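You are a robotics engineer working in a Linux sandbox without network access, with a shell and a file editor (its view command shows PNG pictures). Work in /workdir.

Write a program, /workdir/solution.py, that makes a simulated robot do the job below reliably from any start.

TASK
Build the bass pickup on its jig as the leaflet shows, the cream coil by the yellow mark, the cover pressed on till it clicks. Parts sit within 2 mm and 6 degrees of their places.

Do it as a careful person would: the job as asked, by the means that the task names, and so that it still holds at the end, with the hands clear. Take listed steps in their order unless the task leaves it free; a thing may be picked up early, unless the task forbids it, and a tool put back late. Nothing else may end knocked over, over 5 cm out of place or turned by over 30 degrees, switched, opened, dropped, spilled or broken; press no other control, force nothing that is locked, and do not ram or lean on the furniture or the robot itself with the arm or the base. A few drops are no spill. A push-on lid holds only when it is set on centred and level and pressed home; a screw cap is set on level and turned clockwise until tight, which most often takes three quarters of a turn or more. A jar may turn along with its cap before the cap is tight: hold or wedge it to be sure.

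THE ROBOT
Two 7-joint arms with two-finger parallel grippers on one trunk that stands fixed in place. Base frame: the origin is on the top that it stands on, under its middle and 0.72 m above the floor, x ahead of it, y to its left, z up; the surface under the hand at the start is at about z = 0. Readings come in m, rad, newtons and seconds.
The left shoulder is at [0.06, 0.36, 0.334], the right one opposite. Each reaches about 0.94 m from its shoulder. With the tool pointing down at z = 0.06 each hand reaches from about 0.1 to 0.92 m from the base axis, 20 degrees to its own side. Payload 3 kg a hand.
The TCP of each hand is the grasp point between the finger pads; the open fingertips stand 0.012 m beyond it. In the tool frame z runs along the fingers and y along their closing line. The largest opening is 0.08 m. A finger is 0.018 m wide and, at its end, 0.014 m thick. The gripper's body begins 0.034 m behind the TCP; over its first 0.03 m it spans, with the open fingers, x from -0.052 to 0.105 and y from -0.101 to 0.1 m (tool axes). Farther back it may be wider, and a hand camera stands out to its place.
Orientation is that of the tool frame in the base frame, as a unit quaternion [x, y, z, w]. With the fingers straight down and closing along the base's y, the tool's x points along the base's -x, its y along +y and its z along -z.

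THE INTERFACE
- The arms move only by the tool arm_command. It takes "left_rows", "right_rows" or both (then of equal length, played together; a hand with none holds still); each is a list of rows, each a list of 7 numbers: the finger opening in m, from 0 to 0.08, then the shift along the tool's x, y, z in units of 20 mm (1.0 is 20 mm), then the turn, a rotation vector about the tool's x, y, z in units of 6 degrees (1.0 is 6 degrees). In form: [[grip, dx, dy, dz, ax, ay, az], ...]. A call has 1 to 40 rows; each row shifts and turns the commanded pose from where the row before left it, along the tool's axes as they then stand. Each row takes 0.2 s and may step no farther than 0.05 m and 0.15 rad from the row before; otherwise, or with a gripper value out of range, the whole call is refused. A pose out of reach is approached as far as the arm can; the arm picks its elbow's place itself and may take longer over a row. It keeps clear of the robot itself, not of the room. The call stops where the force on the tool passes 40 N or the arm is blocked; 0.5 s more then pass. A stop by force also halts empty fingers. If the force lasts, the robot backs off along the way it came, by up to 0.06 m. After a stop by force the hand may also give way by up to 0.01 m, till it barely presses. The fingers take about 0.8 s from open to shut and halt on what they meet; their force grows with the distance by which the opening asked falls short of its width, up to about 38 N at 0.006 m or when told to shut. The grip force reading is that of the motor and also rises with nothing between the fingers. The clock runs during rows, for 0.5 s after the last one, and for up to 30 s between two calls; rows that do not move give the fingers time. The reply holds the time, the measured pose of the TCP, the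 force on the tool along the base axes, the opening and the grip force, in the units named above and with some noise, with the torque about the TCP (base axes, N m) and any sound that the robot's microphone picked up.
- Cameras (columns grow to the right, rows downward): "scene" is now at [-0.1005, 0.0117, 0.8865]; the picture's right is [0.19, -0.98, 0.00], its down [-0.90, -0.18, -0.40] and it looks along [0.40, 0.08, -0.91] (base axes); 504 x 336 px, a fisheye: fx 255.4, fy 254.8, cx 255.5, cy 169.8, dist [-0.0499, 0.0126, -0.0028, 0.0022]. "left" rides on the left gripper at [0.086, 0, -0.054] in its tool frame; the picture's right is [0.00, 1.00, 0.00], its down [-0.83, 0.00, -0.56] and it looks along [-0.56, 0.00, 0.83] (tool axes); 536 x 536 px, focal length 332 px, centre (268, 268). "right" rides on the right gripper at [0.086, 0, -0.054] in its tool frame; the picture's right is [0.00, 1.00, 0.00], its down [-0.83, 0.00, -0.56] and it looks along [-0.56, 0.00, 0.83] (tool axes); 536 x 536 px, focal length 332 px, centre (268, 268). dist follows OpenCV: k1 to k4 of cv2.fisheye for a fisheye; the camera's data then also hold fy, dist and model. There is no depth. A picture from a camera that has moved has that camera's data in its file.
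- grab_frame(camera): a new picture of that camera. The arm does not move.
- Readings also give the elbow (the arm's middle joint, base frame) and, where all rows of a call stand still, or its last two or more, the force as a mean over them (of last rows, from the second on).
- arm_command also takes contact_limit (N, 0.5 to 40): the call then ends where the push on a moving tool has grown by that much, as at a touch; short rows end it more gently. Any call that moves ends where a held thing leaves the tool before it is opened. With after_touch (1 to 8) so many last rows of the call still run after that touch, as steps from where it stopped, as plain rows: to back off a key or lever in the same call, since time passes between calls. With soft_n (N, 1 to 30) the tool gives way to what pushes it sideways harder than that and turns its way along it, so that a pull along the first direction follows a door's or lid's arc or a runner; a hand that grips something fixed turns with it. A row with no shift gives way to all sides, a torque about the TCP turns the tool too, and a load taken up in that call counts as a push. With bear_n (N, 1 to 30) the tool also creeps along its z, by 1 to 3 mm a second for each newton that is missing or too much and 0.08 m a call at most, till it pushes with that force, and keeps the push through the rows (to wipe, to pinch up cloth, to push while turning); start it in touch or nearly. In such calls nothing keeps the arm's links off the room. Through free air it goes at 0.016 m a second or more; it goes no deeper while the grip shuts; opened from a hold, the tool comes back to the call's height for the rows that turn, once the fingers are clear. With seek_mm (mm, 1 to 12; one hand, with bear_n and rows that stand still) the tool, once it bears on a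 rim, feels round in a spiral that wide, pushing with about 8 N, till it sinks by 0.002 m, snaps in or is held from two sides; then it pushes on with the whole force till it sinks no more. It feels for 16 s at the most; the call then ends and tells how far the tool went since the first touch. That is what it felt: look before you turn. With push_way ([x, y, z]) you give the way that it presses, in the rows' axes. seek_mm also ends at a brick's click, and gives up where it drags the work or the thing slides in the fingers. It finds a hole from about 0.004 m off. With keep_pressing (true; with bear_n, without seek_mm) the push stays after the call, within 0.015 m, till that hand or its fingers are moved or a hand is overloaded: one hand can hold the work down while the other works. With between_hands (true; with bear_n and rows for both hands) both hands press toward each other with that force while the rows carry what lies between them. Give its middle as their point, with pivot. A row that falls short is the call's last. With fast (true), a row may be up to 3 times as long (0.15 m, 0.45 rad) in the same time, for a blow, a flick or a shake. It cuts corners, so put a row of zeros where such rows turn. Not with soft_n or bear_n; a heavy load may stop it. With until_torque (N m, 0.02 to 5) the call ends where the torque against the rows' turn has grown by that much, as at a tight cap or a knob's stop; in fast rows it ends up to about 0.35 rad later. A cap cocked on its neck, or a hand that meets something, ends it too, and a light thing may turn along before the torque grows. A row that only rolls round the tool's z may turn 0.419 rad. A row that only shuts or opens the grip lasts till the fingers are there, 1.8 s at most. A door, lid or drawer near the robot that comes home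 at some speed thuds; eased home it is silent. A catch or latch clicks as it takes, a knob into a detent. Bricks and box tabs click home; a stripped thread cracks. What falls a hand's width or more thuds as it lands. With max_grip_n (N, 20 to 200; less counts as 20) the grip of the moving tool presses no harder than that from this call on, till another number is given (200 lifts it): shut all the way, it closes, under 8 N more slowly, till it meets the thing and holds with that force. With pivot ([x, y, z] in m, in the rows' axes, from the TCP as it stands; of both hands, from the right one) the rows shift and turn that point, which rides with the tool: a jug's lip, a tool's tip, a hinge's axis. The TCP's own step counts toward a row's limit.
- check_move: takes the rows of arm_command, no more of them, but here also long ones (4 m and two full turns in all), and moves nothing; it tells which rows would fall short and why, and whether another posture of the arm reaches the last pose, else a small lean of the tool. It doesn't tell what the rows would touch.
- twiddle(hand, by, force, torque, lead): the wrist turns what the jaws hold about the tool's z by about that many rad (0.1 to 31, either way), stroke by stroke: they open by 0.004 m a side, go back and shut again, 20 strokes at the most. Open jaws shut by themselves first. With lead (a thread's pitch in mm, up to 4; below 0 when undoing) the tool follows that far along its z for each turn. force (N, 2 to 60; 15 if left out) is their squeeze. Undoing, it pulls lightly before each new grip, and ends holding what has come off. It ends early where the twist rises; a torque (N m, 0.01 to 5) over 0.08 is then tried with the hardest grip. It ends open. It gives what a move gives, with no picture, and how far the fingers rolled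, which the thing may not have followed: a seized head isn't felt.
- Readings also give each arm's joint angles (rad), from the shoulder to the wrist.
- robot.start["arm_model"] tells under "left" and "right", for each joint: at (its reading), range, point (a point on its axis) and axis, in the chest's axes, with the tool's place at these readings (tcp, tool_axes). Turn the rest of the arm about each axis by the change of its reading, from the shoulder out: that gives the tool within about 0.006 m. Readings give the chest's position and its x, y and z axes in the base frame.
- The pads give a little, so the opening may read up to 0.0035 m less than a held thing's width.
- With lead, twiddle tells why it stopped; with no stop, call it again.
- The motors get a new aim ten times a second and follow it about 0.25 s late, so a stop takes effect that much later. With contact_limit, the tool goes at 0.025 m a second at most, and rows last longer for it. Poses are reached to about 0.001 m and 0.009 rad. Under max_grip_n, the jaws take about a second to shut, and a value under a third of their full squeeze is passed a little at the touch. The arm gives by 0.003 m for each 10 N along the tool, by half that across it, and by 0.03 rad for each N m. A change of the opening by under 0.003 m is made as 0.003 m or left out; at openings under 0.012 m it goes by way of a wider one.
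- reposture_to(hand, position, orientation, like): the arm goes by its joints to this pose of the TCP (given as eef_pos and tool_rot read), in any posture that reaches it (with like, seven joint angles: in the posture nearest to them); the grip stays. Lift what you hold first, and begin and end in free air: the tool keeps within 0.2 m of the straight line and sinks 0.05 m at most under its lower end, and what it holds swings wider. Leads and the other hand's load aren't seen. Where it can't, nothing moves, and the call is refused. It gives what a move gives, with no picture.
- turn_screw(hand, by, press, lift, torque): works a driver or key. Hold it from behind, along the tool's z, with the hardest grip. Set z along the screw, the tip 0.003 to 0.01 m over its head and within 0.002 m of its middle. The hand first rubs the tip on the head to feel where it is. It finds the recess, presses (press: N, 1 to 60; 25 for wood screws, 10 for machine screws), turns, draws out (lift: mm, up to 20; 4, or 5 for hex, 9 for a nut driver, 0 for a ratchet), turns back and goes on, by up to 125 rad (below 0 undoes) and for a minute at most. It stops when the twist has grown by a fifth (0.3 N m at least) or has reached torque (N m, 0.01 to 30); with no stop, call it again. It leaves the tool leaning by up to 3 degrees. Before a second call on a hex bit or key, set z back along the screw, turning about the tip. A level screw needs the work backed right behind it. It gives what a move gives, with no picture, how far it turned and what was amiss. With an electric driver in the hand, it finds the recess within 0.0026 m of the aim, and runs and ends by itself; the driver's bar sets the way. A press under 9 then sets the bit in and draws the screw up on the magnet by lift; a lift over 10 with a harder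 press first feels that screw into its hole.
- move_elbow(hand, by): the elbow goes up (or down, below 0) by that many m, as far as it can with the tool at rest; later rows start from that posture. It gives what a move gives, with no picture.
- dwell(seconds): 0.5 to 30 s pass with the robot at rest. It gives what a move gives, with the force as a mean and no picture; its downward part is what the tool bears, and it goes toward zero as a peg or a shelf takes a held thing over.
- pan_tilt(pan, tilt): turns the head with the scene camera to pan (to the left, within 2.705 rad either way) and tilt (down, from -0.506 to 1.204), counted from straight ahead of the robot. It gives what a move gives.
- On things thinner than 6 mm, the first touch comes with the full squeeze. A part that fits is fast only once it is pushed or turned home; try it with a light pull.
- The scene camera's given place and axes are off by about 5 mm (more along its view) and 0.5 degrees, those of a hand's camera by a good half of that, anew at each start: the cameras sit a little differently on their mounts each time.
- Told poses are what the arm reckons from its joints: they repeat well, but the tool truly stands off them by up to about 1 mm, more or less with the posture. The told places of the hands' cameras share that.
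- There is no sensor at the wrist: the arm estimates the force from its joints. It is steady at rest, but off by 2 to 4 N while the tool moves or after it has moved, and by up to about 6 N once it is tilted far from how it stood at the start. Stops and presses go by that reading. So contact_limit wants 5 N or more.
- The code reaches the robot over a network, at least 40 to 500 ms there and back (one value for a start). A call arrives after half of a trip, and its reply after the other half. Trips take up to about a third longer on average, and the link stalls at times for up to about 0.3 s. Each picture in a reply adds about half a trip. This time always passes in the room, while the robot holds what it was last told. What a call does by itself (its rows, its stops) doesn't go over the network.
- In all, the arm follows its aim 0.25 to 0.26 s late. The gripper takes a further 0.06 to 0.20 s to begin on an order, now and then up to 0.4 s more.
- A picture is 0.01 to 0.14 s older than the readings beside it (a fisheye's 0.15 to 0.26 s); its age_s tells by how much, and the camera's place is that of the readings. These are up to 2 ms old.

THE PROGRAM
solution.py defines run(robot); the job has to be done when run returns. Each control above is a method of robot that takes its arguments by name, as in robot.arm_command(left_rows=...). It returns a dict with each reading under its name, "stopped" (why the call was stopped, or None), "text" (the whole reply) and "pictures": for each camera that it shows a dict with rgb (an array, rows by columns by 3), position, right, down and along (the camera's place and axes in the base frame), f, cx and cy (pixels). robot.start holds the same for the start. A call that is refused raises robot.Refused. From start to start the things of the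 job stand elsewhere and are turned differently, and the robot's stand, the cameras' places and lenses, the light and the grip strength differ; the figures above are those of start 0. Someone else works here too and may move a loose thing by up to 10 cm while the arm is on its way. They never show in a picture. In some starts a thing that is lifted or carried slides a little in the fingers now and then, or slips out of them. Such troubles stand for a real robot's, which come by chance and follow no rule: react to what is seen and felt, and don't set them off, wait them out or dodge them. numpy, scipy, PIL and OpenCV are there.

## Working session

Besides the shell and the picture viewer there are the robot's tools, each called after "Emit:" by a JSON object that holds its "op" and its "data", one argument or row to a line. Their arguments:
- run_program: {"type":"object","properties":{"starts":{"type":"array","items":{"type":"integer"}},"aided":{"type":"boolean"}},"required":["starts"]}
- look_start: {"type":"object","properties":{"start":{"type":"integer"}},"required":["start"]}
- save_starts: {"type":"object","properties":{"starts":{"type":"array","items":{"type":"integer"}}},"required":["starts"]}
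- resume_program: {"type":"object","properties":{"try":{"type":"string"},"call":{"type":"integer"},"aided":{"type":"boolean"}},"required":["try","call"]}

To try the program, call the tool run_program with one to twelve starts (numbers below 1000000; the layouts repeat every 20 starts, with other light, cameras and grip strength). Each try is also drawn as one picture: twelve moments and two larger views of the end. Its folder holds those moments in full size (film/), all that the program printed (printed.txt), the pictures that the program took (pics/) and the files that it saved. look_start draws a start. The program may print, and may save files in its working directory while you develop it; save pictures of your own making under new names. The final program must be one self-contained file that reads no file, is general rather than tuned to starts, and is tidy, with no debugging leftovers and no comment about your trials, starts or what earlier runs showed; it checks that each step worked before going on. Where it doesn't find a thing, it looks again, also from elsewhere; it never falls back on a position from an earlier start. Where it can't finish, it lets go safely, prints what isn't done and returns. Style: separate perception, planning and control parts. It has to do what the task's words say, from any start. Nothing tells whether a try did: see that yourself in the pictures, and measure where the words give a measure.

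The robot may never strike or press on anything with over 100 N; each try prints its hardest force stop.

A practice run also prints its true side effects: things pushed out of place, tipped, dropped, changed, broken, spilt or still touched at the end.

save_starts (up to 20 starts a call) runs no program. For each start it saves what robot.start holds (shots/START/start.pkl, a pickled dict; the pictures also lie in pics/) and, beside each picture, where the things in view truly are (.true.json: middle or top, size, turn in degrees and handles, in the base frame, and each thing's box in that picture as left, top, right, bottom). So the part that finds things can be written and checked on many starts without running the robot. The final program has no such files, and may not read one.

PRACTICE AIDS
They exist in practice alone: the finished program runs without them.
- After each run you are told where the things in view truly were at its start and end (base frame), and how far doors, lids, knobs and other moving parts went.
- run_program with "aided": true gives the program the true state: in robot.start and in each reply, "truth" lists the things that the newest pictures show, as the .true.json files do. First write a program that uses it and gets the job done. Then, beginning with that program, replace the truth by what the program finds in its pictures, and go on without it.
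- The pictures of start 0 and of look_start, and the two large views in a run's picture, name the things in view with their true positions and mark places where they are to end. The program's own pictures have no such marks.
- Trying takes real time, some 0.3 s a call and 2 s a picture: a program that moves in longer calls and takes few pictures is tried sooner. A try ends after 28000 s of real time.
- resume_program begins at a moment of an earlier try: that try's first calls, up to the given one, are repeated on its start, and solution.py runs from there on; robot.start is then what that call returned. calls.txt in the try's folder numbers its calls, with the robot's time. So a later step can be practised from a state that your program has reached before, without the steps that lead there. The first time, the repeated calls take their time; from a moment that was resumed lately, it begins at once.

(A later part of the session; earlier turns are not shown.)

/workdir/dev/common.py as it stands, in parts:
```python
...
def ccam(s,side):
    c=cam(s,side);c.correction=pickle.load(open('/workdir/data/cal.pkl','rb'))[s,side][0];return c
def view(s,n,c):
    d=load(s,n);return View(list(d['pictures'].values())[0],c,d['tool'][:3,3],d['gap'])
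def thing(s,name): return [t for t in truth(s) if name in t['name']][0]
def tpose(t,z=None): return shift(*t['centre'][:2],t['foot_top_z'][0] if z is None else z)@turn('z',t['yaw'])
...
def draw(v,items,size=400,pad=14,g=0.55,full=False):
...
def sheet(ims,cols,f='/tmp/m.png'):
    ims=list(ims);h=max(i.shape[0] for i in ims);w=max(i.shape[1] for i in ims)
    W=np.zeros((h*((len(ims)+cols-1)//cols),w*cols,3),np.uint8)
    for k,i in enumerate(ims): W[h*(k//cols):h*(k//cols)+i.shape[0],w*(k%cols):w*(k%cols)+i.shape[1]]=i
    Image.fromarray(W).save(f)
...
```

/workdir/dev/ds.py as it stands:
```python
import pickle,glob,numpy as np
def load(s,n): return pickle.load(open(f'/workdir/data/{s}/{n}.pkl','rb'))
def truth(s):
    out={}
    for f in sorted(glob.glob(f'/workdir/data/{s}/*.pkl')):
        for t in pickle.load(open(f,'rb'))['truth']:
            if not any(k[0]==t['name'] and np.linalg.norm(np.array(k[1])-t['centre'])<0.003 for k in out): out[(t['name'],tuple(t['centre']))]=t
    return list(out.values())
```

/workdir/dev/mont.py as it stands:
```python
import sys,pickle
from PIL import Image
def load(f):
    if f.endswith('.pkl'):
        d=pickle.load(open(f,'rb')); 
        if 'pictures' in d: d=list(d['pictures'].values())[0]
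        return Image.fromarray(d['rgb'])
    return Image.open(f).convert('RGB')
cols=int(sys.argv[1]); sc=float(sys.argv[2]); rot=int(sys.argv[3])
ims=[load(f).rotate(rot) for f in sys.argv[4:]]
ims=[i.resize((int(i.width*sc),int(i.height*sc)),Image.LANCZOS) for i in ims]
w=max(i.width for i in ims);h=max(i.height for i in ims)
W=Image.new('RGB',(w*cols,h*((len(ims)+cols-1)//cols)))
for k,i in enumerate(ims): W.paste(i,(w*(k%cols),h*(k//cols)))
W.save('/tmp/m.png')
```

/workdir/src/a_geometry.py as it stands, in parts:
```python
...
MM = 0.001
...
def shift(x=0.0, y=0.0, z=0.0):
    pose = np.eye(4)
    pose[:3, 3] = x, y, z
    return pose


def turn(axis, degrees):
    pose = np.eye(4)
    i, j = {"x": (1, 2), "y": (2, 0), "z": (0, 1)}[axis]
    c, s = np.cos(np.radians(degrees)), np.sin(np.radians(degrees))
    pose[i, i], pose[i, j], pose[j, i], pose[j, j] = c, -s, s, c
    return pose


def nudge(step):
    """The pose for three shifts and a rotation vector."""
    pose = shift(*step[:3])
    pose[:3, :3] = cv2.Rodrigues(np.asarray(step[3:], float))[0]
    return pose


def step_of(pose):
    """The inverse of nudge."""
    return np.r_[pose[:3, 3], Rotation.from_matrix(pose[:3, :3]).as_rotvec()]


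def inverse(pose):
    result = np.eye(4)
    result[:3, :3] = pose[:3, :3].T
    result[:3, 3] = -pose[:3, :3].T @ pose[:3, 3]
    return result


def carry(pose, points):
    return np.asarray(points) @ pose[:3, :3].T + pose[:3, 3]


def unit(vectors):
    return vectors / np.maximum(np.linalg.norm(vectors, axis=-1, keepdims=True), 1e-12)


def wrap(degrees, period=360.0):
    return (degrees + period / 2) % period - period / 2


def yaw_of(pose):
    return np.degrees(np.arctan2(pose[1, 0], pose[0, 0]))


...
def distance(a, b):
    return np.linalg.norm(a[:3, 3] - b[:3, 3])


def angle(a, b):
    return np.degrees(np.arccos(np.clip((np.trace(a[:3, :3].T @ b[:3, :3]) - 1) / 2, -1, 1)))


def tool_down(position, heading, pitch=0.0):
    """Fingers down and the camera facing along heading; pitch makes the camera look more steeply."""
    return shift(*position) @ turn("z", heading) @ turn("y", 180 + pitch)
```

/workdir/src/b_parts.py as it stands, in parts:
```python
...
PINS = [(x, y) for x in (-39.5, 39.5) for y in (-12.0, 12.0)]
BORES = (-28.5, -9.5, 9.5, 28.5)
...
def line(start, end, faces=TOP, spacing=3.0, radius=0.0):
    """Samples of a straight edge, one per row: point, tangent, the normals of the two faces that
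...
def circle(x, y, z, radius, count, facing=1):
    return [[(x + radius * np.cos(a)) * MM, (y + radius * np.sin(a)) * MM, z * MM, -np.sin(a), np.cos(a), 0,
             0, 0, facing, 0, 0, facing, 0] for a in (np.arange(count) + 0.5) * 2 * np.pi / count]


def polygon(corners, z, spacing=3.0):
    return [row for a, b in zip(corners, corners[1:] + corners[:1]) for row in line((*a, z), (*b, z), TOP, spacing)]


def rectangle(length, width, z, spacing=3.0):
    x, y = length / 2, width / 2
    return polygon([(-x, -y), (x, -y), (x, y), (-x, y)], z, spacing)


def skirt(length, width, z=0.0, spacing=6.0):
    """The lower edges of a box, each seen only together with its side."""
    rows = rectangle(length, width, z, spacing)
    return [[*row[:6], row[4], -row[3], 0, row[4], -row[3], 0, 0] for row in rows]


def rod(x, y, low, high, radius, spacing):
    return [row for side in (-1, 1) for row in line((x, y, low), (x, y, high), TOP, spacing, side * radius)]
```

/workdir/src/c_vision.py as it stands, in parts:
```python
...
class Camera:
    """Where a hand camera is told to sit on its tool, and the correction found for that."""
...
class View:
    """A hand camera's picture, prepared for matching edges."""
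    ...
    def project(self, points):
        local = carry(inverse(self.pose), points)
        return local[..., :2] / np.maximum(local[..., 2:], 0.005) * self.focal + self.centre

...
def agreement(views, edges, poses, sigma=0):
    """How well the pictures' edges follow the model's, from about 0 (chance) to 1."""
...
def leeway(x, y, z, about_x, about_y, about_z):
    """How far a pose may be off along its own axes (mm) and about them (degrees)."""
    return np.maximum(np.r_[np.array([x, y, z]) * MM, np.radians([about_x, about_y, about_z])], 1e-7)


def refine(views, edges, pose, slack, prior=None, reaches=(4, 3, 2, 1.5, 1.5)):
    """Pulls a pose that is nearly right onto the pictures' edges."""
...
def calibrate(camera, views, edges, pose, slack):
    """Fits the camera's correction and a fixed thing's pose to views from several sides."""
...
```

```bash
cd /workdir && cat dev/t3.py dev/t4.py dev/t5.py; python -c "
import sys;sys.path.insert(0,'dev')
from ds import *
for t in truth(0): print(t)
"; python dev/mont.py 4 0.75 180 data/0/find.pkl data/0/jl0.pkl data/0/p0.pkl data/0/p1.pkl data/0/p3.pkl data/0/p4.pkl data/0/c0.pkl data/0/c1.pkl
```

```text
from common import *
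for s in [0,3,4,6]:
  for side in ['left','right']:
    A=[];b=[]
    names=sorted(glob.glob(f'../data/{s}/*.pkl'))
    ro=[]
    for f in names:
        d=pickle.load(open(f,'rb'))
        if side not in d['pictures']: continue
        C=Camera.told(d['pictures'][side]);T=d['tool']
        A.append(np.c_[C[:3,:3],np.eye(3),np.cross(UP,T[:3,3]-[0.29,0,0])]);b.append(C[:3,3]-T[:3,3]);ro.append(fmt(inverse(T)@C@inverse(cam(s,side).mount))[3:])
    A=np.vstack(A);b=np.concatenate(b);x=np.linalg.lstsq(A,b,rcond=None)[0]
    print(s,side,x*1000,'res',(A@x-b).std()*1000,np.abs(A@x-b).max()*1000,'start e',(cam(s,side).mount[:3,3]-cam(s,side).mount[:3,:3]@x[:3])*1000*[-1,1,-1],np.std(ro,0))
P={'a0':[0.4704,0.4552,0.2992],'b0':[0.5703,0.5502,0.2705],'c0':[0.5094,0.5496,0.1596],'b1':[0.5711,0.3592,0.2708],'d0':[0.3296,0.28,0.1613],'d1':[0.2897,0.3404,0.0704],'d2':[0.2889,0.2231,0.0691],'d3':[0.2901,0.0702,0.1204],'d4':[0.2805,0.0695,0.0703]}
m=cam(0,'left').mount
for n,p in P.items():
    C=Camera.told(pickle.load(open(f'../runs/002_start0/{n}.pkl','rb'))['pictures']['left'])
    print(n,((C@inverse(m))[:3,3]-p)*1000)
from dims import *
def jig(L,W,z,tw,tb,tt,px,py,r): return rectangle(L,W,z)+polygon([(-tw,tb),(tw,tb),(0,tt)],20.2,1.5)+[q for x in(-px,px) for y in (-py,py) for q in rod(x,y,23,46,r,3)]
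I=[];K=[]
for s in range(20):
    for side in ['left','right']:
        c=cam(s,side);I.append([[view(s,f'j{side[0]}{i}',c) for i in range(4)],tpose(thing(s,'jig'))]) if s<8 else 0
E=fitdims(jig,dict(L=140,W=90,z=19.5,tw=14,tb=-44,tt=-31,px=39.5,py=12,r=1.4),I,leeway(5,5,.3,.1,.1,3),withcam=True,iters=6)
del I
cal={};er=[]
for s in range(20):
    J=tpose(thing(s,'jig'))
    for side in ['left','right']:
        c=cam(s,side);V=[view(s,f'j{side[0]}{i}',c) for i in range(4)]
        P=calibrate(c,V,E,J,leeway(5,5,.3,.1,.1,3));cal[s,side]=c.correction,P;er.append(np.r_[fmt(inverse(J)@P),fmt(c.correction)])
print(np.mean(er,0),'\n',np.std(er,0))
pickle.dump(cal,open('../data/cal.pkl','wb'))
from dims import *
def coil(L,W,H,p,R,px,r): return rectangle(L,W,13)+skirt(L,W,13-H)+[q for k in(-1.5,-.5,.5,1.5) for q in circle(k*p,0,13,R,12)]+[q for k in(-1,1) for q in circle(k*px,0,13,r,8)]
def cover(L,W,H,p,R,px,py,r): return rectangle(L,W,23)+skirt(L,W,23-H)+[q for y in (-py,py) for k in(-1.5,-.5,.5,1.5) for q in circle(k*p,y,23,R,12)]+[q for y in (-py,py) for k in(-1,1) for q in circle(k*px,y,23,r,8)]
def plate(L,W,H,F,t,px,py,r): return [q for k in(-1,1) for q in line((k*L/2,-23,2),(k*L/2,23,2))+line((-34,k*W/2,H),(34,k*W/2,H))+line((-34,k*(W/2-t),H),(34,k*(W/2-t),H))+line((37,k*F/2,2),(44,k*F/2,2))+line((-37,k*F/2,2),(-44,k*F/2,2))]+[q for y in (-py,py) for k in(-1,1) for q in circle(k*px,y,2,r,8)]
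def bar(L,W,H): return rectangle(L,W,6)+skirt(L,W,6-H)
ims=[]
for name,fn,p0,side,names in [('coil',coil,dict(L=88,W=23,H=13,p=19,R=4.9,px=39.5,r=1.7),'right',['c0','c1','c2']),('cover',cover,dict(L=96,W=54,H=23,p=19,R=5.3,px=39.5,py=12,r=2.2),'left',['p0','p1','p2','p5']),
   ('plate',plate,dict(L=90,W=48,H=8,F=48,t=2,px=39.5,py=12,r=2.2),'right',['c1','c2','c3','c4']),('ferrite',bar,dict(L=68,W=12,H=6),'right',['c0','c2','c3'])]:
    I=[]
    for s in range(14):
        t=thing(s,'cream' if name=='coil' else name)
        if t['tilt']: continue
        c=ccam(s,side);V=[view(s,n,c) for n in names]
        I.append([V,tpose(t)])
    E=fitdims(fn,p0,I,leeway(3,3,.5,.3,.3,3),iters=6)
    d=[fmt(inverse(i[2])@i[1]) for i in I];print(name,np.mean(d,0),np.std(d,0))
    ims+=[draw(v,[(E,I[1][1])]) for v in I[1][0][-2:]]
sheet(ims,4)
{'name': 'pickup base plate', 'centre': [0.268, 0.339, 0.02], 'size': [0.09, 0.048, 0.008], 'yaw': -87.0, 'tilt': 0, 'foot_top_z': [0.016, 0.024]}
{'name': 'ferrite bar', 'centre': [0.273, 0.224, 0.019], 'size': [0.068, 0.012, 0.006], 'yaw': -87.0, 'tilt': 0, 'foot_top_z': [0.016, 0.022]}
{'name': 'cream coil', 'centre': [0.364, 0.311, 0.015], 'size': [0.088, 0.023, 0.013], 'yaw': -9.0, 'tilt': 0, 'foot_top_z': [0.008, 0.021]}
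{'name': 'silver pole piece', 'centre': [0.271, -0.047, 0.019], 'size': [0.01, 0.01, 0.022], 'yaw': 35.0, 'tilt': 0, 'foot_top_z': [0.008, 0.031]}
{'name': 'silver pole piece', 'centre': [0.331, -0.069, 0.019], 'size': [0.01, 0.01, 0.022], 'yaw': -80.0, 'tilt': 0, 'foot_top_z': [0.008, 0.031]}
{'name': 'silver pole piece', 'centre': [0.232, -0.255, 0.019], 'size': [0.01, 0.01, 0.022], 'yaw': 34.0, 'tilt': 0, 'foot_top_z': [0.008, 0.031]}
{'name': 'silver pole piece', 'centre': [0.191, -0.201, 0.005], 'size': [0.01, 0.01, 0.022], 'yaw': 88.0, 'tilt': 90, 'foot_top_z': [-0.001, 0.01]}
{'name': 'red coil', 'centre': [0.394, 0.197, 0.015], 'size': [0.088, 0.023, 0.013], 'yaw': -106.0, 'tilt': 0, 'foot_top_z': [0.008, 0.021]}
{'name': 'gold pole piece', 'centre': [0.353, -0.108, 0.011], 'size': [0.01, 0.01, 0.022], 'yaw': -53.0, 'tilt': 0, 'foot_top_z': [0.0, 0.023]}
{'name': 'gold pole piece', 'centre': [0.293, -0.139, 0.019], 'size': [0.01, 0.01, 0.022], 'yaw': -90.0, 'tilt': 0, 'foot_top_z': [0.008, 0.031]}
{'name': 'gold pole piece', 'centre': [0.201, -0.141, 0.011], 'size': [0.01, 0.01, 0.022], 'yaw': 122.0, 'tilt': 0, 'foot_top_z': [0.0, 0.023]}
{'name': 'pickup cover', 'centre': [0.306, -0.258, 0.019], 'size': [0.096, 0.054, 0.023], 'yaw': 121.0, 'tilt': 0, 'foot_top_z': [0.008, 0.031]}
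{'name': 'coil board', 'centre': [0.31, 0.286, 0.008], 'size': [0.24, 0.17, 0.016], 'yaw': -87.0, 'tilt': 0, 'foot_top_z': [0.0, 0.016]}
{'name': 'pickup jig', 'centre': [0.29, 0.07, 0.027], 'size': [0.14, 0.09, 0.053], 'yaw': -90.0, 'tilt': 0, 'foot_top_z': [0.0, 0.053]}
{'name': 'pickup leaflet', 'centre': [0.604, 0.455, 0.133], 'size': [0.42, 0.193, 0.265], 'yaw': -90.0, 'tilt': 0, 'foot_top_z': [0.0, 0.265]}
{'name': 'pedal leaflet', 'centre': [0.604, 0.03, 0.133], 'size': [0.42, 0.193, 0.265], 'yaw': -90.0, 'tilt': 0, 'foot_top_z': [0.0, 0.265]}
{'name': 'gold pole piece', 'centre': [0.216, -0.052, 0.019], 'size': [0.01, 0.01, 0.022], 'yaw': -177.0, 'tilt': 0, 'foot_top_z': [0.008, 0.031]}
{'name': 'boom microphone', 'centre': [0.48, -0.12, 0.287], 'size': [0.046, 0.046, 0.125], 'yaw': 90.0, 'tilt': 180, 'foot_top_z': [0.225, 0.35]}
{'name': 'pole board', 'centre': [0.27, -0.165, 0.008], 'size': [0.24, 0.125, 0.016], 'yaw': -90.0, 'tilt': 0, 'foot_top_z': [0.0, 0.016]}
```

View /tmp/m.png

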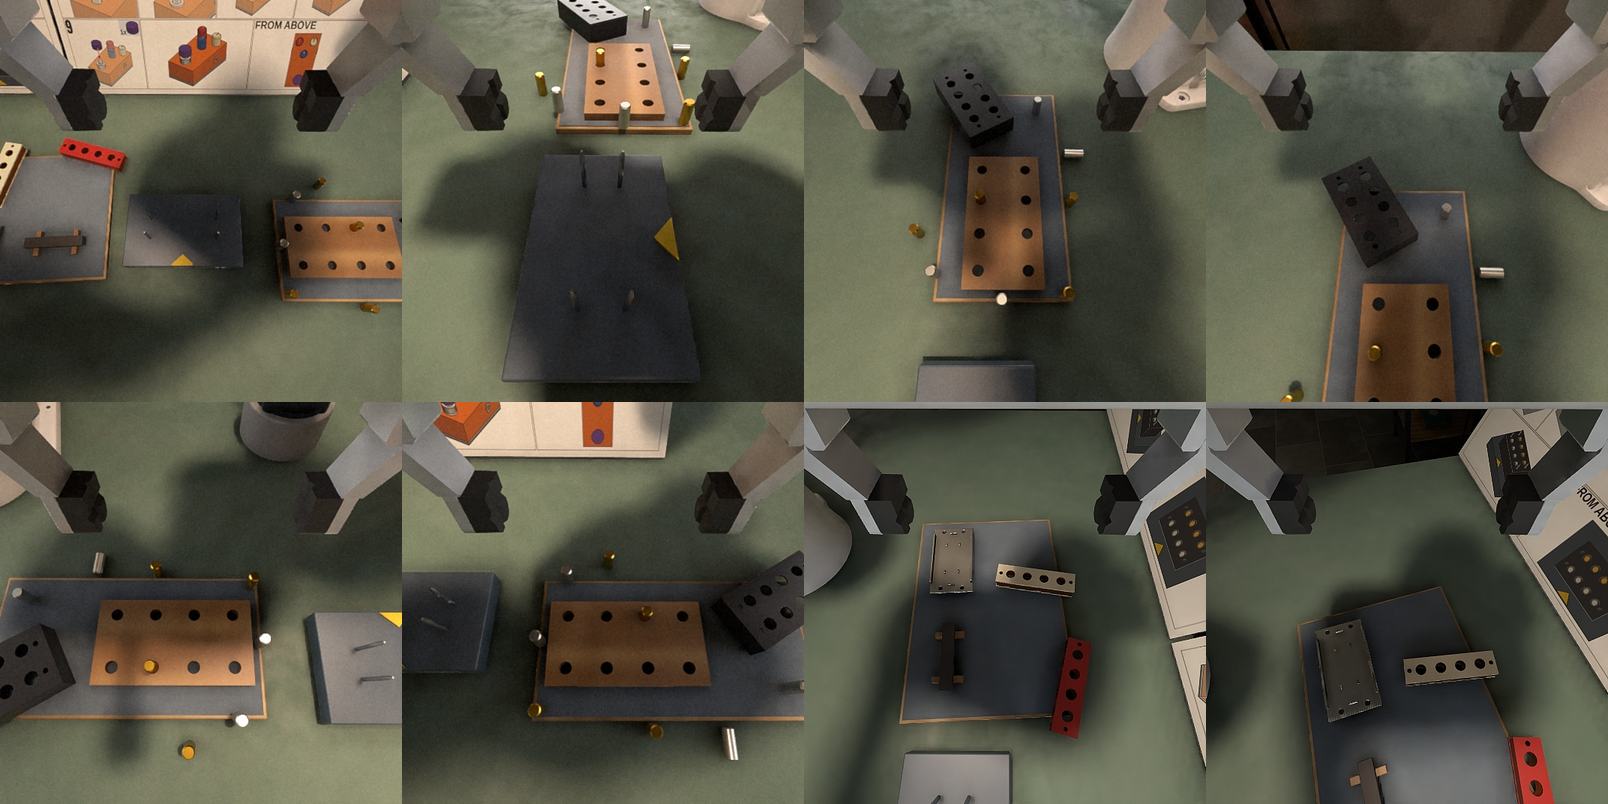

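View /workdir/start0/pics/000_scene.png

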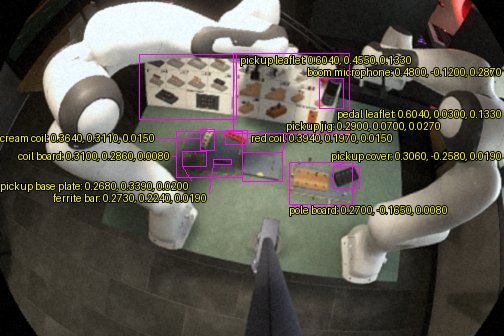

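```bash
cd /workdir/dev && cat > t6.py <<'E'
from common import *
ims=[]
for s,n in [(0,'c4'),(3,'c4'),(4,'c4'),(6,'c4')]:
    v=view(s,n,ccam(s,'right'));P=tpose(thing(s,'plate'))
    ims.append(draw(v,[(np.array(rectangle(90,48,2,30)),P)],pad=40,g=0.5))
for s,n in [(0,'jl0'),(3,'jl0'),(4,'p3'),(6,'p3')]:
    v=view(s,n,ccam(s,'left'))
    k=0
    for t in truth(s):
        if 'pole piece' in t['name']:
            P=shift(*t['centre'])
            px=v.project(P[:3,3])
            if px.min()>30 and px.max()<500 and k<2:
                k+=1;ims.append(draw(v,[(np.array(circle(0,0,11,4.75,4)+circle(0,0,-11,4.75,4)),P)],pad=14,g=0.6))
sheet(ims,4)
E
python t6.py; ls ../runs/00[2-7]*
```

```text
../runs/002_start0:
a0.pkl
b0.pkl
b1.pkl
c0.pkl
c1.pkl
calls.txt
d0.pkl
d1.pkl
d2.pkl
d3.pkl
d4.pkl
e0.pkl
e1.pkl
e2.pkl
film
film.png
pics
printed.txt
solution.py

../runs/003_start0:
calls.txt
film
film.png
g0.pkl
g1.pkl
g1l.pkl
g2.pkl
g3.pkl
g4.pkl
pics
printed.txt
solution.py

../runs/004_start0:
calls.txt
film
film.png
pics
printed.txt
solution.py

../runs/005_start0:
calls.txt
film
film.png
pics
printed.txt
solution.py

../runs/006_start0:
c0.pkl
c2.pkl
calls.txt
film
film.png
find.pkl
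jl0.pkl
jl1.pkl
jl2.pkl
jl3.pkl
jr0.pkl
jr1.pkl
jr2.pkl
jr3.pkl
log.txt
p0.pkl
p3.pkl
p4.pkl
p5.pkl
pics
printed.txt
solution.py

../runs/006_start1:
c0.pkl
c1.pkl
c2.pkl
c3.pkl
calls.txt
film
film.png
find.pkl
jl0.pkl
jl1.pkl
jl2.pkl
jl3.pkl
jr0.pkl
jr1.pkl
jr2.pkl
jr3.pkl
log.txt
p0.pkl
p3.pkl
p4.pkl
pics
printed.txt
solution.py

../runs/007_start0:
calls.txt
film
film.png
pics
printed.txt
solution.py
```

View /tmp/m.png

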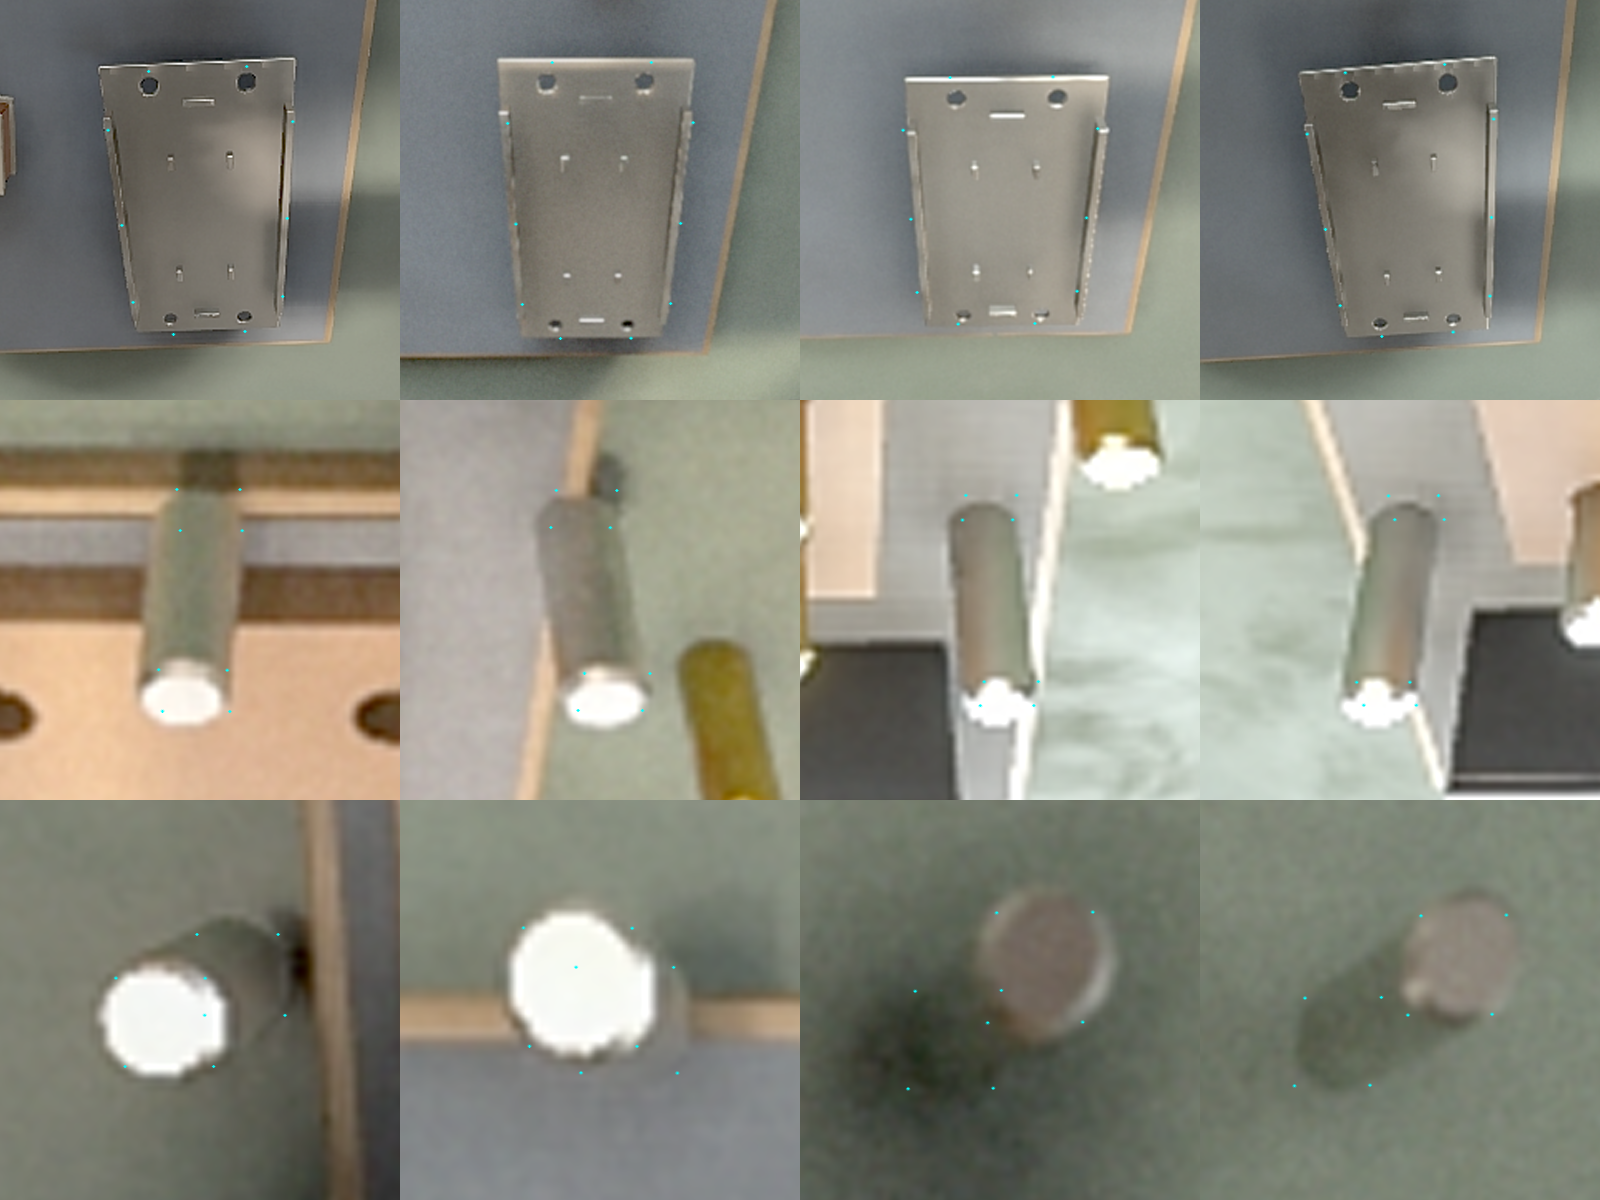

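```bash
cd /workdir && python - <<'E'
s=open('src/b_parts.py').read().rstrip()+'\n'
s+='''

def holes(places, z, radius, count):
    return [row for x, y in places for row in circle(x, y, z, radius, count)]


def plate_edges():
    rows = holes(PINS, 2, 1.95, 10)
    for side in (-1, 1):
        rows += line((side * 45.2, -23, 2), (side * 45.2, 23, 2))
        rows += line((-34, side * 23.7, 8), (34, side * 23.7, 8)) + line((-34, side * 21.9, 8), (34, side * 21.9, 8), spacing=6)
        rows += line((37, side * 24, 2), (44, side * 24, 2)) + line((-37, side * 24, 2), (-44, side * 24, 2))
    return rows


def coil_edges():
    return (rectangle(88.6, 23.6, 13) + skirt(88.6, 23.6) + holes([(x, 0) for x in BORES], 13, 4.5, 12)
            + holes([(-39.5, 0), (39.5, 0)], 13, 1.6, 8))


def cover_edges():
    return (rectangle(95.6, 53.6, 23) + skirt(95.6, 53.6, 0.6) + holes(PINS, 23, 1.8, 6)
            + holes([(x, y) for x in BORES for y in (-12, 12)], 23, 4.95, 10))


def jig_edges():
    mark = polygon([(-14.8, -44.2), (14.8, -44.2), (0, -30.95)], 20.2, 1.5)
    return rectangle(140.7, 89.8, 18.85) + mark + [row for x, y in PINS for row in rod(1.009 * x, 1.009 * y, 23, 46, 1.59, 3)]


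class Part:
    """A kind of thing: its size and the edges that show in pictures."""

    def __init__(self, name, size, edges):
        self.name, self.size, self.edges = name, np.array(size) * MM, np.array(edges, float)


JIG = Part("jig", (140, 90, 20), jig_edges())
PLATE = Part("base plate", (90, 48, 8), plate_edges())
BAR = Part("ferrite bar", (68, 12, 6), rectangle(67.8, 12.3, 6, 2) + skirt(67.8, 12.3))
CREAM = Part("cream coil", (88, 23, 13), coil_edges())
RED = Part("red coil", (88, 23, 13), coil_edges())
COVER = Part("cover", (96, 54, 23), cover_edges())


'''
open('src/b_parts.py','w').write(s)
E
cat > src/e_kinematics.py <<'E'
# ======================================================================== planning: what the arms reach

class Kinematics:
    """One arm's joints, as the robot describes them."""

    def __init__(self, start, side):
        model = start["arm_model"][side]
        chest = shift(*start["chest position"])
        chest[:3, :3] = np.transpose(start["chest axes"])
        self.zero = np.array(model["at"])
        self.low, self.high = np.transpose(model["range"])
        self.points = carry(chest, model["point"])
        self.axes = unit(np.array(model["axis"]) @ chest[:3, :3].T)
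        tool = shift(*model["tcp"])
        tool[:3, :3] = Rotation.from_matrix(np.transpose(model["tool_axes"])).as_matrix()
        self.tool = chest @ tool
        self.shoulder = self.points[0]

    def forward(self, joints):
        """The tool's pose, and a point on each joint's axis with that axis."""
        pose, points, axes = np.eye(4), [], []
        for point, axis, change in zip(self.points, self.axes, joints - self.zero):
            points.append(carry(pose, point))
            axes.append(pose[:3, :3] @ axis)
            joint = nudge(np.r_[point, axis * change])
            joint[:3, 3] -= joint[:3, :3] @ point
            pose = pose @ joint
        return pose @ self.tool, np.array(points), np.array(axes)

    def bearing(self, point):
        return np.degrees(np.arctan2(point[1] - self.shoulder[1], point[0] - self.shoulder[0]))

    def posture(self, pose):
        """Joint angles that reach the pose with the elbow up, or None."""
        bearing, sense = self.bearing(pose[:3, 3]), np.sign(self.axes[0, 2])
        middle = np.degrees(self.low[6] + self.high[6]) / 2
        roll = middle + wrap((bearing - heading_of(pose)) * sense - middle)
        margin = np.array([0.1, 0.1, 0.1, 0.06, 0.1, 0.1, 0.15])
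        low, high = self.low + margin, self.high - margin
        low[3] = 0.95
        for swing in (0.0, 0.5, -0.5):
            joints = np.array([np.radians(bearing) * sense - swing, 0.2, swing, 2.2, 0.0, 0.7, np.radians(roll)])
            for _ in range(40):
                reached, points, axes = self.forward(joints)
                twist = cv2.Rodrigues(pose[:3, :3] @ reached[:3, :3].T)[0].ravel()
                error = np.r_[pose[:3, 3] - reached[:3, 3], 0.3 * twist]
                if np.linalg.norm(error) < 1e-4:
                    return joints
                jacobian = np.vstack([np.cross(axes, reached[:3, 3] - points).T, 0.3 * axes.T])
                step = jacobian.T @ np.linalg.solve(jacobian @ jacobian.T + 1e-4 * np.eye(6), error)
                joints = np.clip(joints + step * min(1.0, 0.3 / np.abs(step).max()), low, high)
        return None


E
python - <<'E'
s=open('/workdir/src/a_geometry.py').read().rstrip()+'''


def heading_of(tool):
    return np.degrees(np.arctan2(-tool[0, 1], tool[1, 1]))


def raised(pose, height):
    return shift(z=height) @ pose


'''
open('/workdir/src/a_geometry.py','w').write(s)
E
cat > src/g_control.py <<'E'
# ======================================================================== control

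WIDE_OPEN = 0.08


class Arm:
    """Moves one arm and keeps track of its readings and of the pose that it was last told."""

    def __init__(self, robot, side):
        self.robot, self.side = robot, side
        self.kinematics = Kinematics(robot.start, side)
        self.opening = WIDE_OPEN
        self._read(robot.start)
        self.aim = self.pose
        self.camera = Camera(robot.start["pictures"][side], self.pose)

    def _read(self, reply):
        self.text = reply.get("text") or ""
        self.pose = shift(*reply[f"{self.side}_eef_pos"])
        self.pose[:3, :3] = Rotation.from_quat(reply[f"{self.side}_tool_rot"]).as_matrix()
        self.gap = reply[f"{self.side}_finger_gap"]
        self.joints = np.array(reply[f"{self.side}_joint angles"])
        self.force = np.array(reply.get(f"{self.side}_mean force", reply[f"{self.side}_contact_force"]))
        arrived = not reply.get("stopped") and "out of reach" not in self.text
        if not arrived:
            self.aim = self.pose
        return arrived

    def _rows(self, poses, stride):
        rows, start = [], self.aim
        for pose in poses:
            way = step_of(inverse(start) @ pose)
            count = int(np.ceil(max(distance(start, pose) / stride, angle(start, pose) / 8, 1e-6)))
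            for i in range(count):
                step = step_of(inverse(nudge(way * i / count)) @ nudge(way * (i + 1) / count))
                rows.append([float(self.opening), *(step[:3] / 0.02).tolist(), *(np.degrees(step[3:]) / 6).tolist()])
            start = pose
        return rows

    def move(self, *poses, stride=0.04, rest=0, **limits):
        """Goes through the poses on straight lines and tells whether it got to the end."""
        rows = self._rows([*poses, *[poses[-1]] * rest], stride)
        self.aim = poses[-1]
        return all(self._read(self.robot.arm_command(**{f"{self.side}_rows": rows[first:first + 40]}, **limits))
                   for first in range(0, len(rows), 40))

    def grip(self, opening):
        self.opening = opening
        self.move(self.aim, rest=3)

    def travel(self, pose):
        """Goes a long way through free air, into a known posture."""
        posture = self.kinematics.posture(pose)
        if posture is None:
            return False
        try:
            reply = self.robot.reposture_to(hand=self.side, position=pose[:3, 3].tolist(), like=posture.tolist(),
                                            orientation=Rotation.from_matrix(pose[:3, :3]).as_quat().tolist())
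        except self.robot.Refused:
            return self.move(pose)
        self.aim = pose
        return self._read(reply)

    def trim(self, pose, tolerance=0.25 * MM):
        """Takes out what is left between the tool's measured place and the pose, across the vertical."""
        for _ in range(4):
            error = (pose - self.pose)[:2, 3]
            if np.linalg.norm(error) < tolerance:
                break
            self.move(shift(*0.7 * error) @ self.aim, rest=1)

    def look(self):
        self._read(self.robot.dwell(seconds=0.5))
        picture = self.robot.grab_frame(camera=self.side)["pictures"][self.side]
        return View(picture, self.camera, self.pose[:3, 3], self.gap)


E
cat > dev/build.py <<'E'
import sys,glob
s=''.join(open(f).read() for f in sorted(glob.glob('/workdir/src/*.py')))
for f in sys.argv[1:]: s+='\n'+open(f).read()
open('/workdir/solution.py','w').write(s.rstrip()+'\n')
compile(s,'solution.py','exec')
E
cat > dev/spy.py <<'E'
import pickle as _pk, time as _tm, traceback as _tb
_LOG=[]
def log(*a):
    with np.printoptions(suppress=True,linewidth=200,precision=4): _LOG.append(' '.join(str(x) for x in a))
def fmt(T): s=step_of(T);return np.r_[s[:3]*1000,np.degrees(s[3:])].round(2)
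class Spy:
    """dev only: logs calls, saves pictures"""
    def __init__(s,robot):
        s._r=robot;s.start=robot.start;s.Refused=robot.Refused;s.n=0;s.truth=robot.start.get('truth');s.last=robot.start
    def __getattr__(s,name):
        f=getattr(s._r,name)
        def g(**k):
            s.n+=1
            try: r=f(**k)
            except s._r.Refused as e:
                log(f'  #{s.n}',name,'REFUSED',str(e)[:200]);raise
            if r.get('truth') is not None: s.truth=r['truth']
            if name=='grab_frame':
                c=k['camera'];d=dict(r['pictures'][c]);d['rgb']=cv2.imencode('.png',d['rgb'])[1]
                _pk.dump(dict(side=c,picture=d,pos=s.last.get(c+'_eef_pos'),gap=s.last.get(c+'_finger_gap'),truth=r.get('truth'),camera=(CAMS[c].mount,CAMS[c].correction) if c in CAMS else None),open(f'v{s.n:04d}.pkl','wb'))
                log(f'  #{s.n} PIC',c)
            elif name=='check_move': log(f'  #{s.n} check',r['text'][:150])
            else:
                s.last=r
                side=k.get('hand') or ('left' if 'left_rows' in k else 'right' if 'right_rows' in k else None)
                extra=[l for l in r['text'].splitlines() if l and not l.startswith(('left_','right_','time_s','chest','head pan'))]
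                if side: log(f'  #{s.n}',name[:5],side[0],f"t={r['time_s']:.1f}",(np.array(r[side+'_eef_pos'])*1000).round(1),'F',r.get(side+'_mean force',r[side+'_contact_force']),'gap',round(r[side+'_finger_gap']*1000,1),r[side+'_finger_force'],{a:b for a,b in k.items() if a not in('left_rows','right_rows','hand','position','orientation','like')} or '',('q',r[side+'_joint angles']) if name[:5]=='repos' else '',r['stopped'] or '',' | '.join(extra)[:300])
                elif extra: log(f'  #{s.n}',name,' | '.join(extra)[:300])
            return r
        return g
CAMS={}
_arm_init=Arm.__init__
def _init(self,robot,side): _arm_init(self,robot,side);CAMS[side]=self.camera
Arm.__init__=_init
def spied(fn):
    def run(robot):
        global SPY
        _LOG.clear();CAMS.clear();t=_tm.process_time()
        SPY=Spy(robot)
        try: fn(SPY)
        except Exception: print(_tb.format_exc()[-900:]);log(_tb.format_exc())
        finally:
            log('cpu',_tm.process_time()-t,'calls',SPY.n)
            open('log.txt','w').write('\n'.join(_LOG)+'\n')
    return run
E
cat > dev/proto1.py <<'E'
def looking(target,heading,pitch,dist):
    p=tool_down([0,0,0],heading,pitch)
    at=carry(p,np.array([0.086,0,-0.054])+dist*np.array([-np.sin(np.radians(26)),0,np.cos(np.radians(26))]))
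    return shift(*(np.array(target)-at))@p
@spied
def run(robot):
    L=Arm(robot,'left');R=Arm(robot,'right')
    known={}
    def seen():
        for t in robot.truth: known[t['name']]=t
    def tp(name):
        seen();t=[v for k,v in known.items() if name in k][0]
        return shift(*t['centre'][:2],t['foot_top_z'][0])@turn('z',t['yaw'])
    J=tp('jig');top=J[:3,3]+[0,0,0.02]
    R.move(shift(0,-0.10,0)@R.aim)
    parkR=tool_down([0.26,-0.68,0.25],-58);parkL=tool_down([0.26,0.68,0.25],58)
    R.travel(parkR)
    L.move(shift(-0.08,0.06,0)@L.aim)
    L.travel(tool_down([0.29,0.05,0.24],0,15))
    L.travel(tool_down([0.27,0.05,0.17],-90,0))
    def cal(A,h0):
        V=[]
        for h,p in [(h0,0),(0,0),(2*h0,0),(h0,18)]:
            A.travel(looking(top,h,p,0.15));V.append(A.look());seen()
        A.jig=calibrate(A.camera,V,JIG.edges,J,leeway(5,5,.3,.1,.1,3));log('jig',A.side,fmt(inverse(J)@A.jig))
        A.h=h0
    cal(L,-90)
    L.travel(tool_down([0.30,0.10,0.2],-45,0));L.travel(parkL)
    R.travel(tool_down([0.385,-0.36,0.12],0,0));R.travel(tool_down([0.27,-0.10,0.12],50,0))
    cal(R,90)
    def flat(A,name,part,h,seat,stop,release):
        log('=====',name)
        P=tp(name)
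        if abs(wrap(yaw_of(P)-A.h))>90: P=P@turn('z',180)
        G=tool_down([0,0,h*MM],0)
        A.travel(raised(P@G,0.08));v1=A.look()
        A.move(raised(P@G,0.04));v2=A.look()
        P1=refine([v1,v2],part.edges,P,leeway(3,3,.5,.3,.3,3),reaches=(6,4,3,2,1.5,1.5));log('part',fmt(inverse(P)@P1),agreement([v1,v2],part.edges,P1))
        A.opening=min(0.08,part.size[1]+0.016)
        A.move(raised(P1@G,0.02));A.move(P1@G,stride=0.004,contact_limit=8)
        A.grip(0)
        held=inverse(A.pose)@P1
        A.move(raised(A.aim,0.095-A.aim[2,3]),stride=0.02)
        S=A.jig@shift(*np.array(seat)*MM)
        if abs(wrap(yaw_of(S)-A.h))>90: S=S@turn('z',180)
        A.travel(raised(S,0.075-S[2,3])@inverse(held))
        A.move(raised(S,0.058-S[2,3])@inverse(held))
        v=A.look()
        Q=refine([v],part.edges,v.tool@held,leeway(3,.5,.7,.7,2,.7),reaches=(6,4,3,2,1.5,1.5))
        log('inhand',fmt(inverse(held)@inverse(v.tool)@Q),fmt(inverse(Q)@v.tool@inverse(G)),agreement([v],part.edges,Q),'truth',fmt(inverse(Q)@tp(name)))
        held=inverse(v.tool)@Q
        T=raised(S,0.055-S[2,3])@inverse(held)
        A.move(T,rest=2);A.trim(T)
        A.move(raised(S,stop*MM)@inverse(held),stride=0.002,contact_limit=8)
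        A.move(A.aim,rest=2)
        log('at',fmt(inverse(S)@A.pose@held))
        A.grip(part.size[1]+release*MM)
        A.move(raised(A.aim,0.095-A.aim[2,3]),stride=0.02)
        A.grip(0.08);v=A.look();seen()
        Q=refine([v],part.edges,S,leeway(2,2,2,2,2,2));log('placed',fmt(inverse(S)@Q),agreement([v],part.edges,Q),[t for k,t in known.items() if name in k])
    R.travel(looking(top+[.04,.2,0],90,10,.25));R.look();seen()
    flat(R,'plate',PLATE,12.5,(0,0,20),-1,8)
    flat(R,'ferrite',BAR,12.5,(0,0,22),-1,2)
    flat(R,'cream',CREAM,14,(0,-12,28),-1,8)
    flat(R,'red',RED,18,(0,12,28),8,8)
    R.travel(tool_down([0.27,-0.10,0.12],50,0));R.travel(tool_down([0.385,-0.36,0.12],0,0));R.travel(parkR)
    L.travel(tool_down([0.30,0.10,0.2],-45,0))
    L.travel(looking(top+[-.02,-.2,0],-90,12,.25));L.look()
    log(robot.truth)
    poles=[t for t in robot.truth if 'pole piece' in t['name'] and t['tilt']==0]
    A=L
    for col,y in(('silver',-12),('gold',12)):
        for t,x,e in zip([t for t in poles if col in t['name']],BORES,(0,0.7,1.4,2.1) if col=='gold' else (0,0,0,0)):
            log('=====',t)
            c=np.array(t['centre']);ztop=t['foot_top_z'][0]+0.022
            others=[np.array(o['centre'][:2])-c[:2] for o in poles if o is not t]+[tp('cover')[:2,3]-c[:2]]
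            def clear(h):
                d=np.array([-np.sin(np.radians(h)),np.cos(np.radians(h))])
                return min(0.04,min(np.linalg.norm(o-k*0.02*d) for o in others for k in(-1,1)))-abs(h+90)*1e-5
            h=max(range(-150,-29,15),key=clear)
            T=tool_down([c[0],c[1],ztop+0.012-0.009],h)
            A.travel(raised(T,0.06));v1=A.look()
            A.opening=0.022;A.move(raised(T,0.02));v2=A.look()
            P=refine([v1,v2],np.array(circle(0,0,0,4.4,24)),shift(c[0],c[1],ztop),leeway(2,2,.3,0,0,0));log('pole',P[:3,3])
            T=tool_down([P[0,3],P[1,3],ztop+0.003],h)
            A.move(T,stride=0.004,contact_limit=8);A.look()
            A.grip(0);held=inverse(A.pose)@shift(*P[:2,3],ztop)@turn('z',h);held[1,3]=0;log('held',fmt(held))
            A.move(raised(A.aim,0.09-A.aim[2,3]),stride=0.02)
            S=A.jig@shift(x*MM+e*MM,y*MM,0.044)
            A.travel(raised(S,0.042)@inverse(held));A.look()
            T=raised(S,0.021)@inverse(held)
            A.move(T,rest=2,stride=0.01);A.trim(T);A.look()
            A.move(raised(S,0.010)@inverse(held),stride=0.001,contact_limit=8)
            A.move(A.aim,rest=2);log('at',fmt(inverse(S)@A.pose@held))
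            if (inverse(S)@A.pose@held)[2,3]>0.014:
                A.look()
                A.move(A.aim,rest=3,bear_n=8,seek_mm=3);A.aim=A.pose;log('at',fmt(inverse(S)@A.pose@held))
                A.move(raised(A.aim,0.010-(inverse(S)@A.pose@held)[2,3]),stride=0.001,contact_limit=8)
            A.grip(0.02)
            A.move(raised(A.aim,0.095-A.aim[2,3]),stride=0.02);A.grip(0.08);A.look()
            log([(o['name'][:4],o['centre'],o['tilt']) for o in robot.truth if 'pole piece' in o['name'] and o['centre'][2]>0.025])
    flat(L,'cover',COVER,20,(0,0,20),0,10)
    S=A.jig@tool_down([0,0,0.012+0.043],0)
    A.grip(0.036);A.move(raised(S,0.012),rest=2)
    A.move(raised(S,-0.002),stride=0.001,contact_limit=6)
    for i in range(10):
        A.move(raised(A.aim,-0.0015),stride=0.001,rest=3)
        if abs(A.force[2])>30: break
    A.move(raised(S,0.05));A.grip(0.08);A.look();log([t for t in robot.truth if 'cover' in t['name']])
    A.travel(looking(top,0,-15,0.15));A.look()
E
python dev/build.py dev/spy.py dev/proto1.py; python -c "
import sys;sys.path.insert(0,'dev')
from ds import *
for s in (3,4,6,8,10,12,13,15,19):
  print(s,[(t['name'][:9],t['centre'][:2],t['yaw'],t['tilt']) for t in truth(s) if any(k in t['name'] for k in('plate',' coil','cover'))])
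"
```

```text
3 [('pickup ba', [0.265, 0.275], -90.0, 0), ('cream coi', [0.397, 0.218], -22.0, 9), ('red coil', [0.377, 0.118], -9.0, 0), ('pickup co', [0.278, -0.345], 1.0, 0)]
4 [('pickup ba', [0.265, 0.375], -90.0, 0), ('cream coi', [0.394, 0.326], -17.0, 9), ('red coil', [0.371, 0.177], 4.0, 0), ('pickup co', [0.257, -0.248], -23.0, 0)]
6 [('pickup ba', [0.265, 0.34], -85.0, 0), ('cream coi', [0.404, 0.321], -85.0, 22), ('red coil', [0.37, 0.236], -172.0, 0), ('pickup co', [0.291, -0.258], -94.0, 0)]
8 [('pickup ba', [0.267, 0.377], -90.0, 0), ('cream coi', [0.395, 0.367], 37.0, 10), ('red coil', [0.373, 0.196], -123.0, 10), ('pickup co', [0.27, -0.247], 0.0, 0)]
10 [('pickup ba', [0.26, 0.306], -82.0, 0), ('cream coi', [0.398, 0.305], -23.0, 9), ('red coil', [0.327, 0.161], 86.0, 0), ('pickup co', [0.27, -0.297], 0.0, 0)]
12 [('pickup ba', [0.268, 0.265], -92.0, 0), ('cream coi', [0.38, 0.245], 40.0, 0), ('red coil', [0.372, 0.141], 99.0, 0), ('pickup co', [0.266, -0.37], -45.0, 0)]
13 [('pickup ba', [0.265, 0.275], -90.0, 0), ('cream coi', [0.325, 0.289], 103.0, 0), ('red coil', [0.364, 0.098], -42.0, 12), ('pickup co', [0.27, -0.347], 0.0, 0)]
15 [('pickup ba', [0.274, 0.263], -90.0, 0), ('cream coi', [0.367, 0.224], -78.0, 0), ('red coil', [0.401, 0.122], 161.0, 10), ('pickup co', [0.298, -0.348], 174.0, 0)]
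19 [('pickup ba', [0.264, 0.361], -93.0, 0), ('cream coi', [0.349, 0.36], -93.0, 0), ('red coil', [0.392, 0.224], -83.0, 18), ('pickup co', [0.205, -0.237], -28.0, 8)]
```

Emit:
{"op": "run_program", "data": {
  "starts": [12],
  "aided": true
}}

```text
start 12: the program ran to its end; ended at 501 s after 406 calls; force stops 0; side effects: none; picture: runs/010_start12/film.png
truly, at the start (base frame, m): pickup base plate middle [0.268, 0.265, 0.02], turned -92.0 degrees; ferrite bar middle [0.264, 0.15, 0.019], turned -92.0 degrees; cream coil middle [0.38, 0.245, 0.015], turned 40.0 degrees; red coil middle [0.372, 0.141, 0.015], turned 99.0 degrees; pickup cover middle [0.266, -0.37, 0.019], turned -45.0 degrees; boom microphone middle [0.48, -0.22, 0.287], turned 90.0 degrees; pedal leaflet middle [0.604, -0.07, 0.133], turned -90.0 degrees; pickup jig middle [0.29, -0.03, 0.027], turned -90.0 degrees; coil board middle [0.306, 0.209, 0.008], turned -92.0 degrees; pole board middle [0.268, -0.265, 0.008], turned -91.0 degrees; pickup leaflet middle [0.604, 0.355, 0.133], turned -90.0 degrees
truly, at the end (base frame, m): cream coil middle [0.286, -0.074, 0.034], turned 94.0 degrees; silver pole piece middle [0.284, -0.046, 0.033], turned -59.0 degrees; silver pole piece middle [0.285, -0.065, 0.033], turned -130.0 degrees; silver pole piece middle [0.287, -0.084, 0.033], turned -23.0 degrees; silver pole piece middle [0.288, -0.103, 0.033], turned -77.0 degrees; red coil middle [0.31, -0.073, 0.034], turned 94.0 degrees; gold pole piece middle [0.308, -0.045, 0.033], turned 85.0 degrees; gold pole piece middle [0.309, -0.064, 0.033], turned -23.0 degrees; gold pole piece middle [0.312, -0.101, 0.033], turned -59.0 degrees; pickup cover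 middle [0.298, -0.074, 0.032], turned -86.0 degrees; pickup jig middle [0.298, -0.073, 0.027], turned -86.0 degrees; pole board middle [0.269, -0.267, 0.008], turned -91.0 degrees; coil board middle [0.306, 0.209, 0.008], turned -92.0 degrees; pedal leaflet middle [0.604, -0.07, 0.133], turned -90.0 degrees; boom microphone middle [0.48, -0.22, 0.287], turned 90.0 degrees
```

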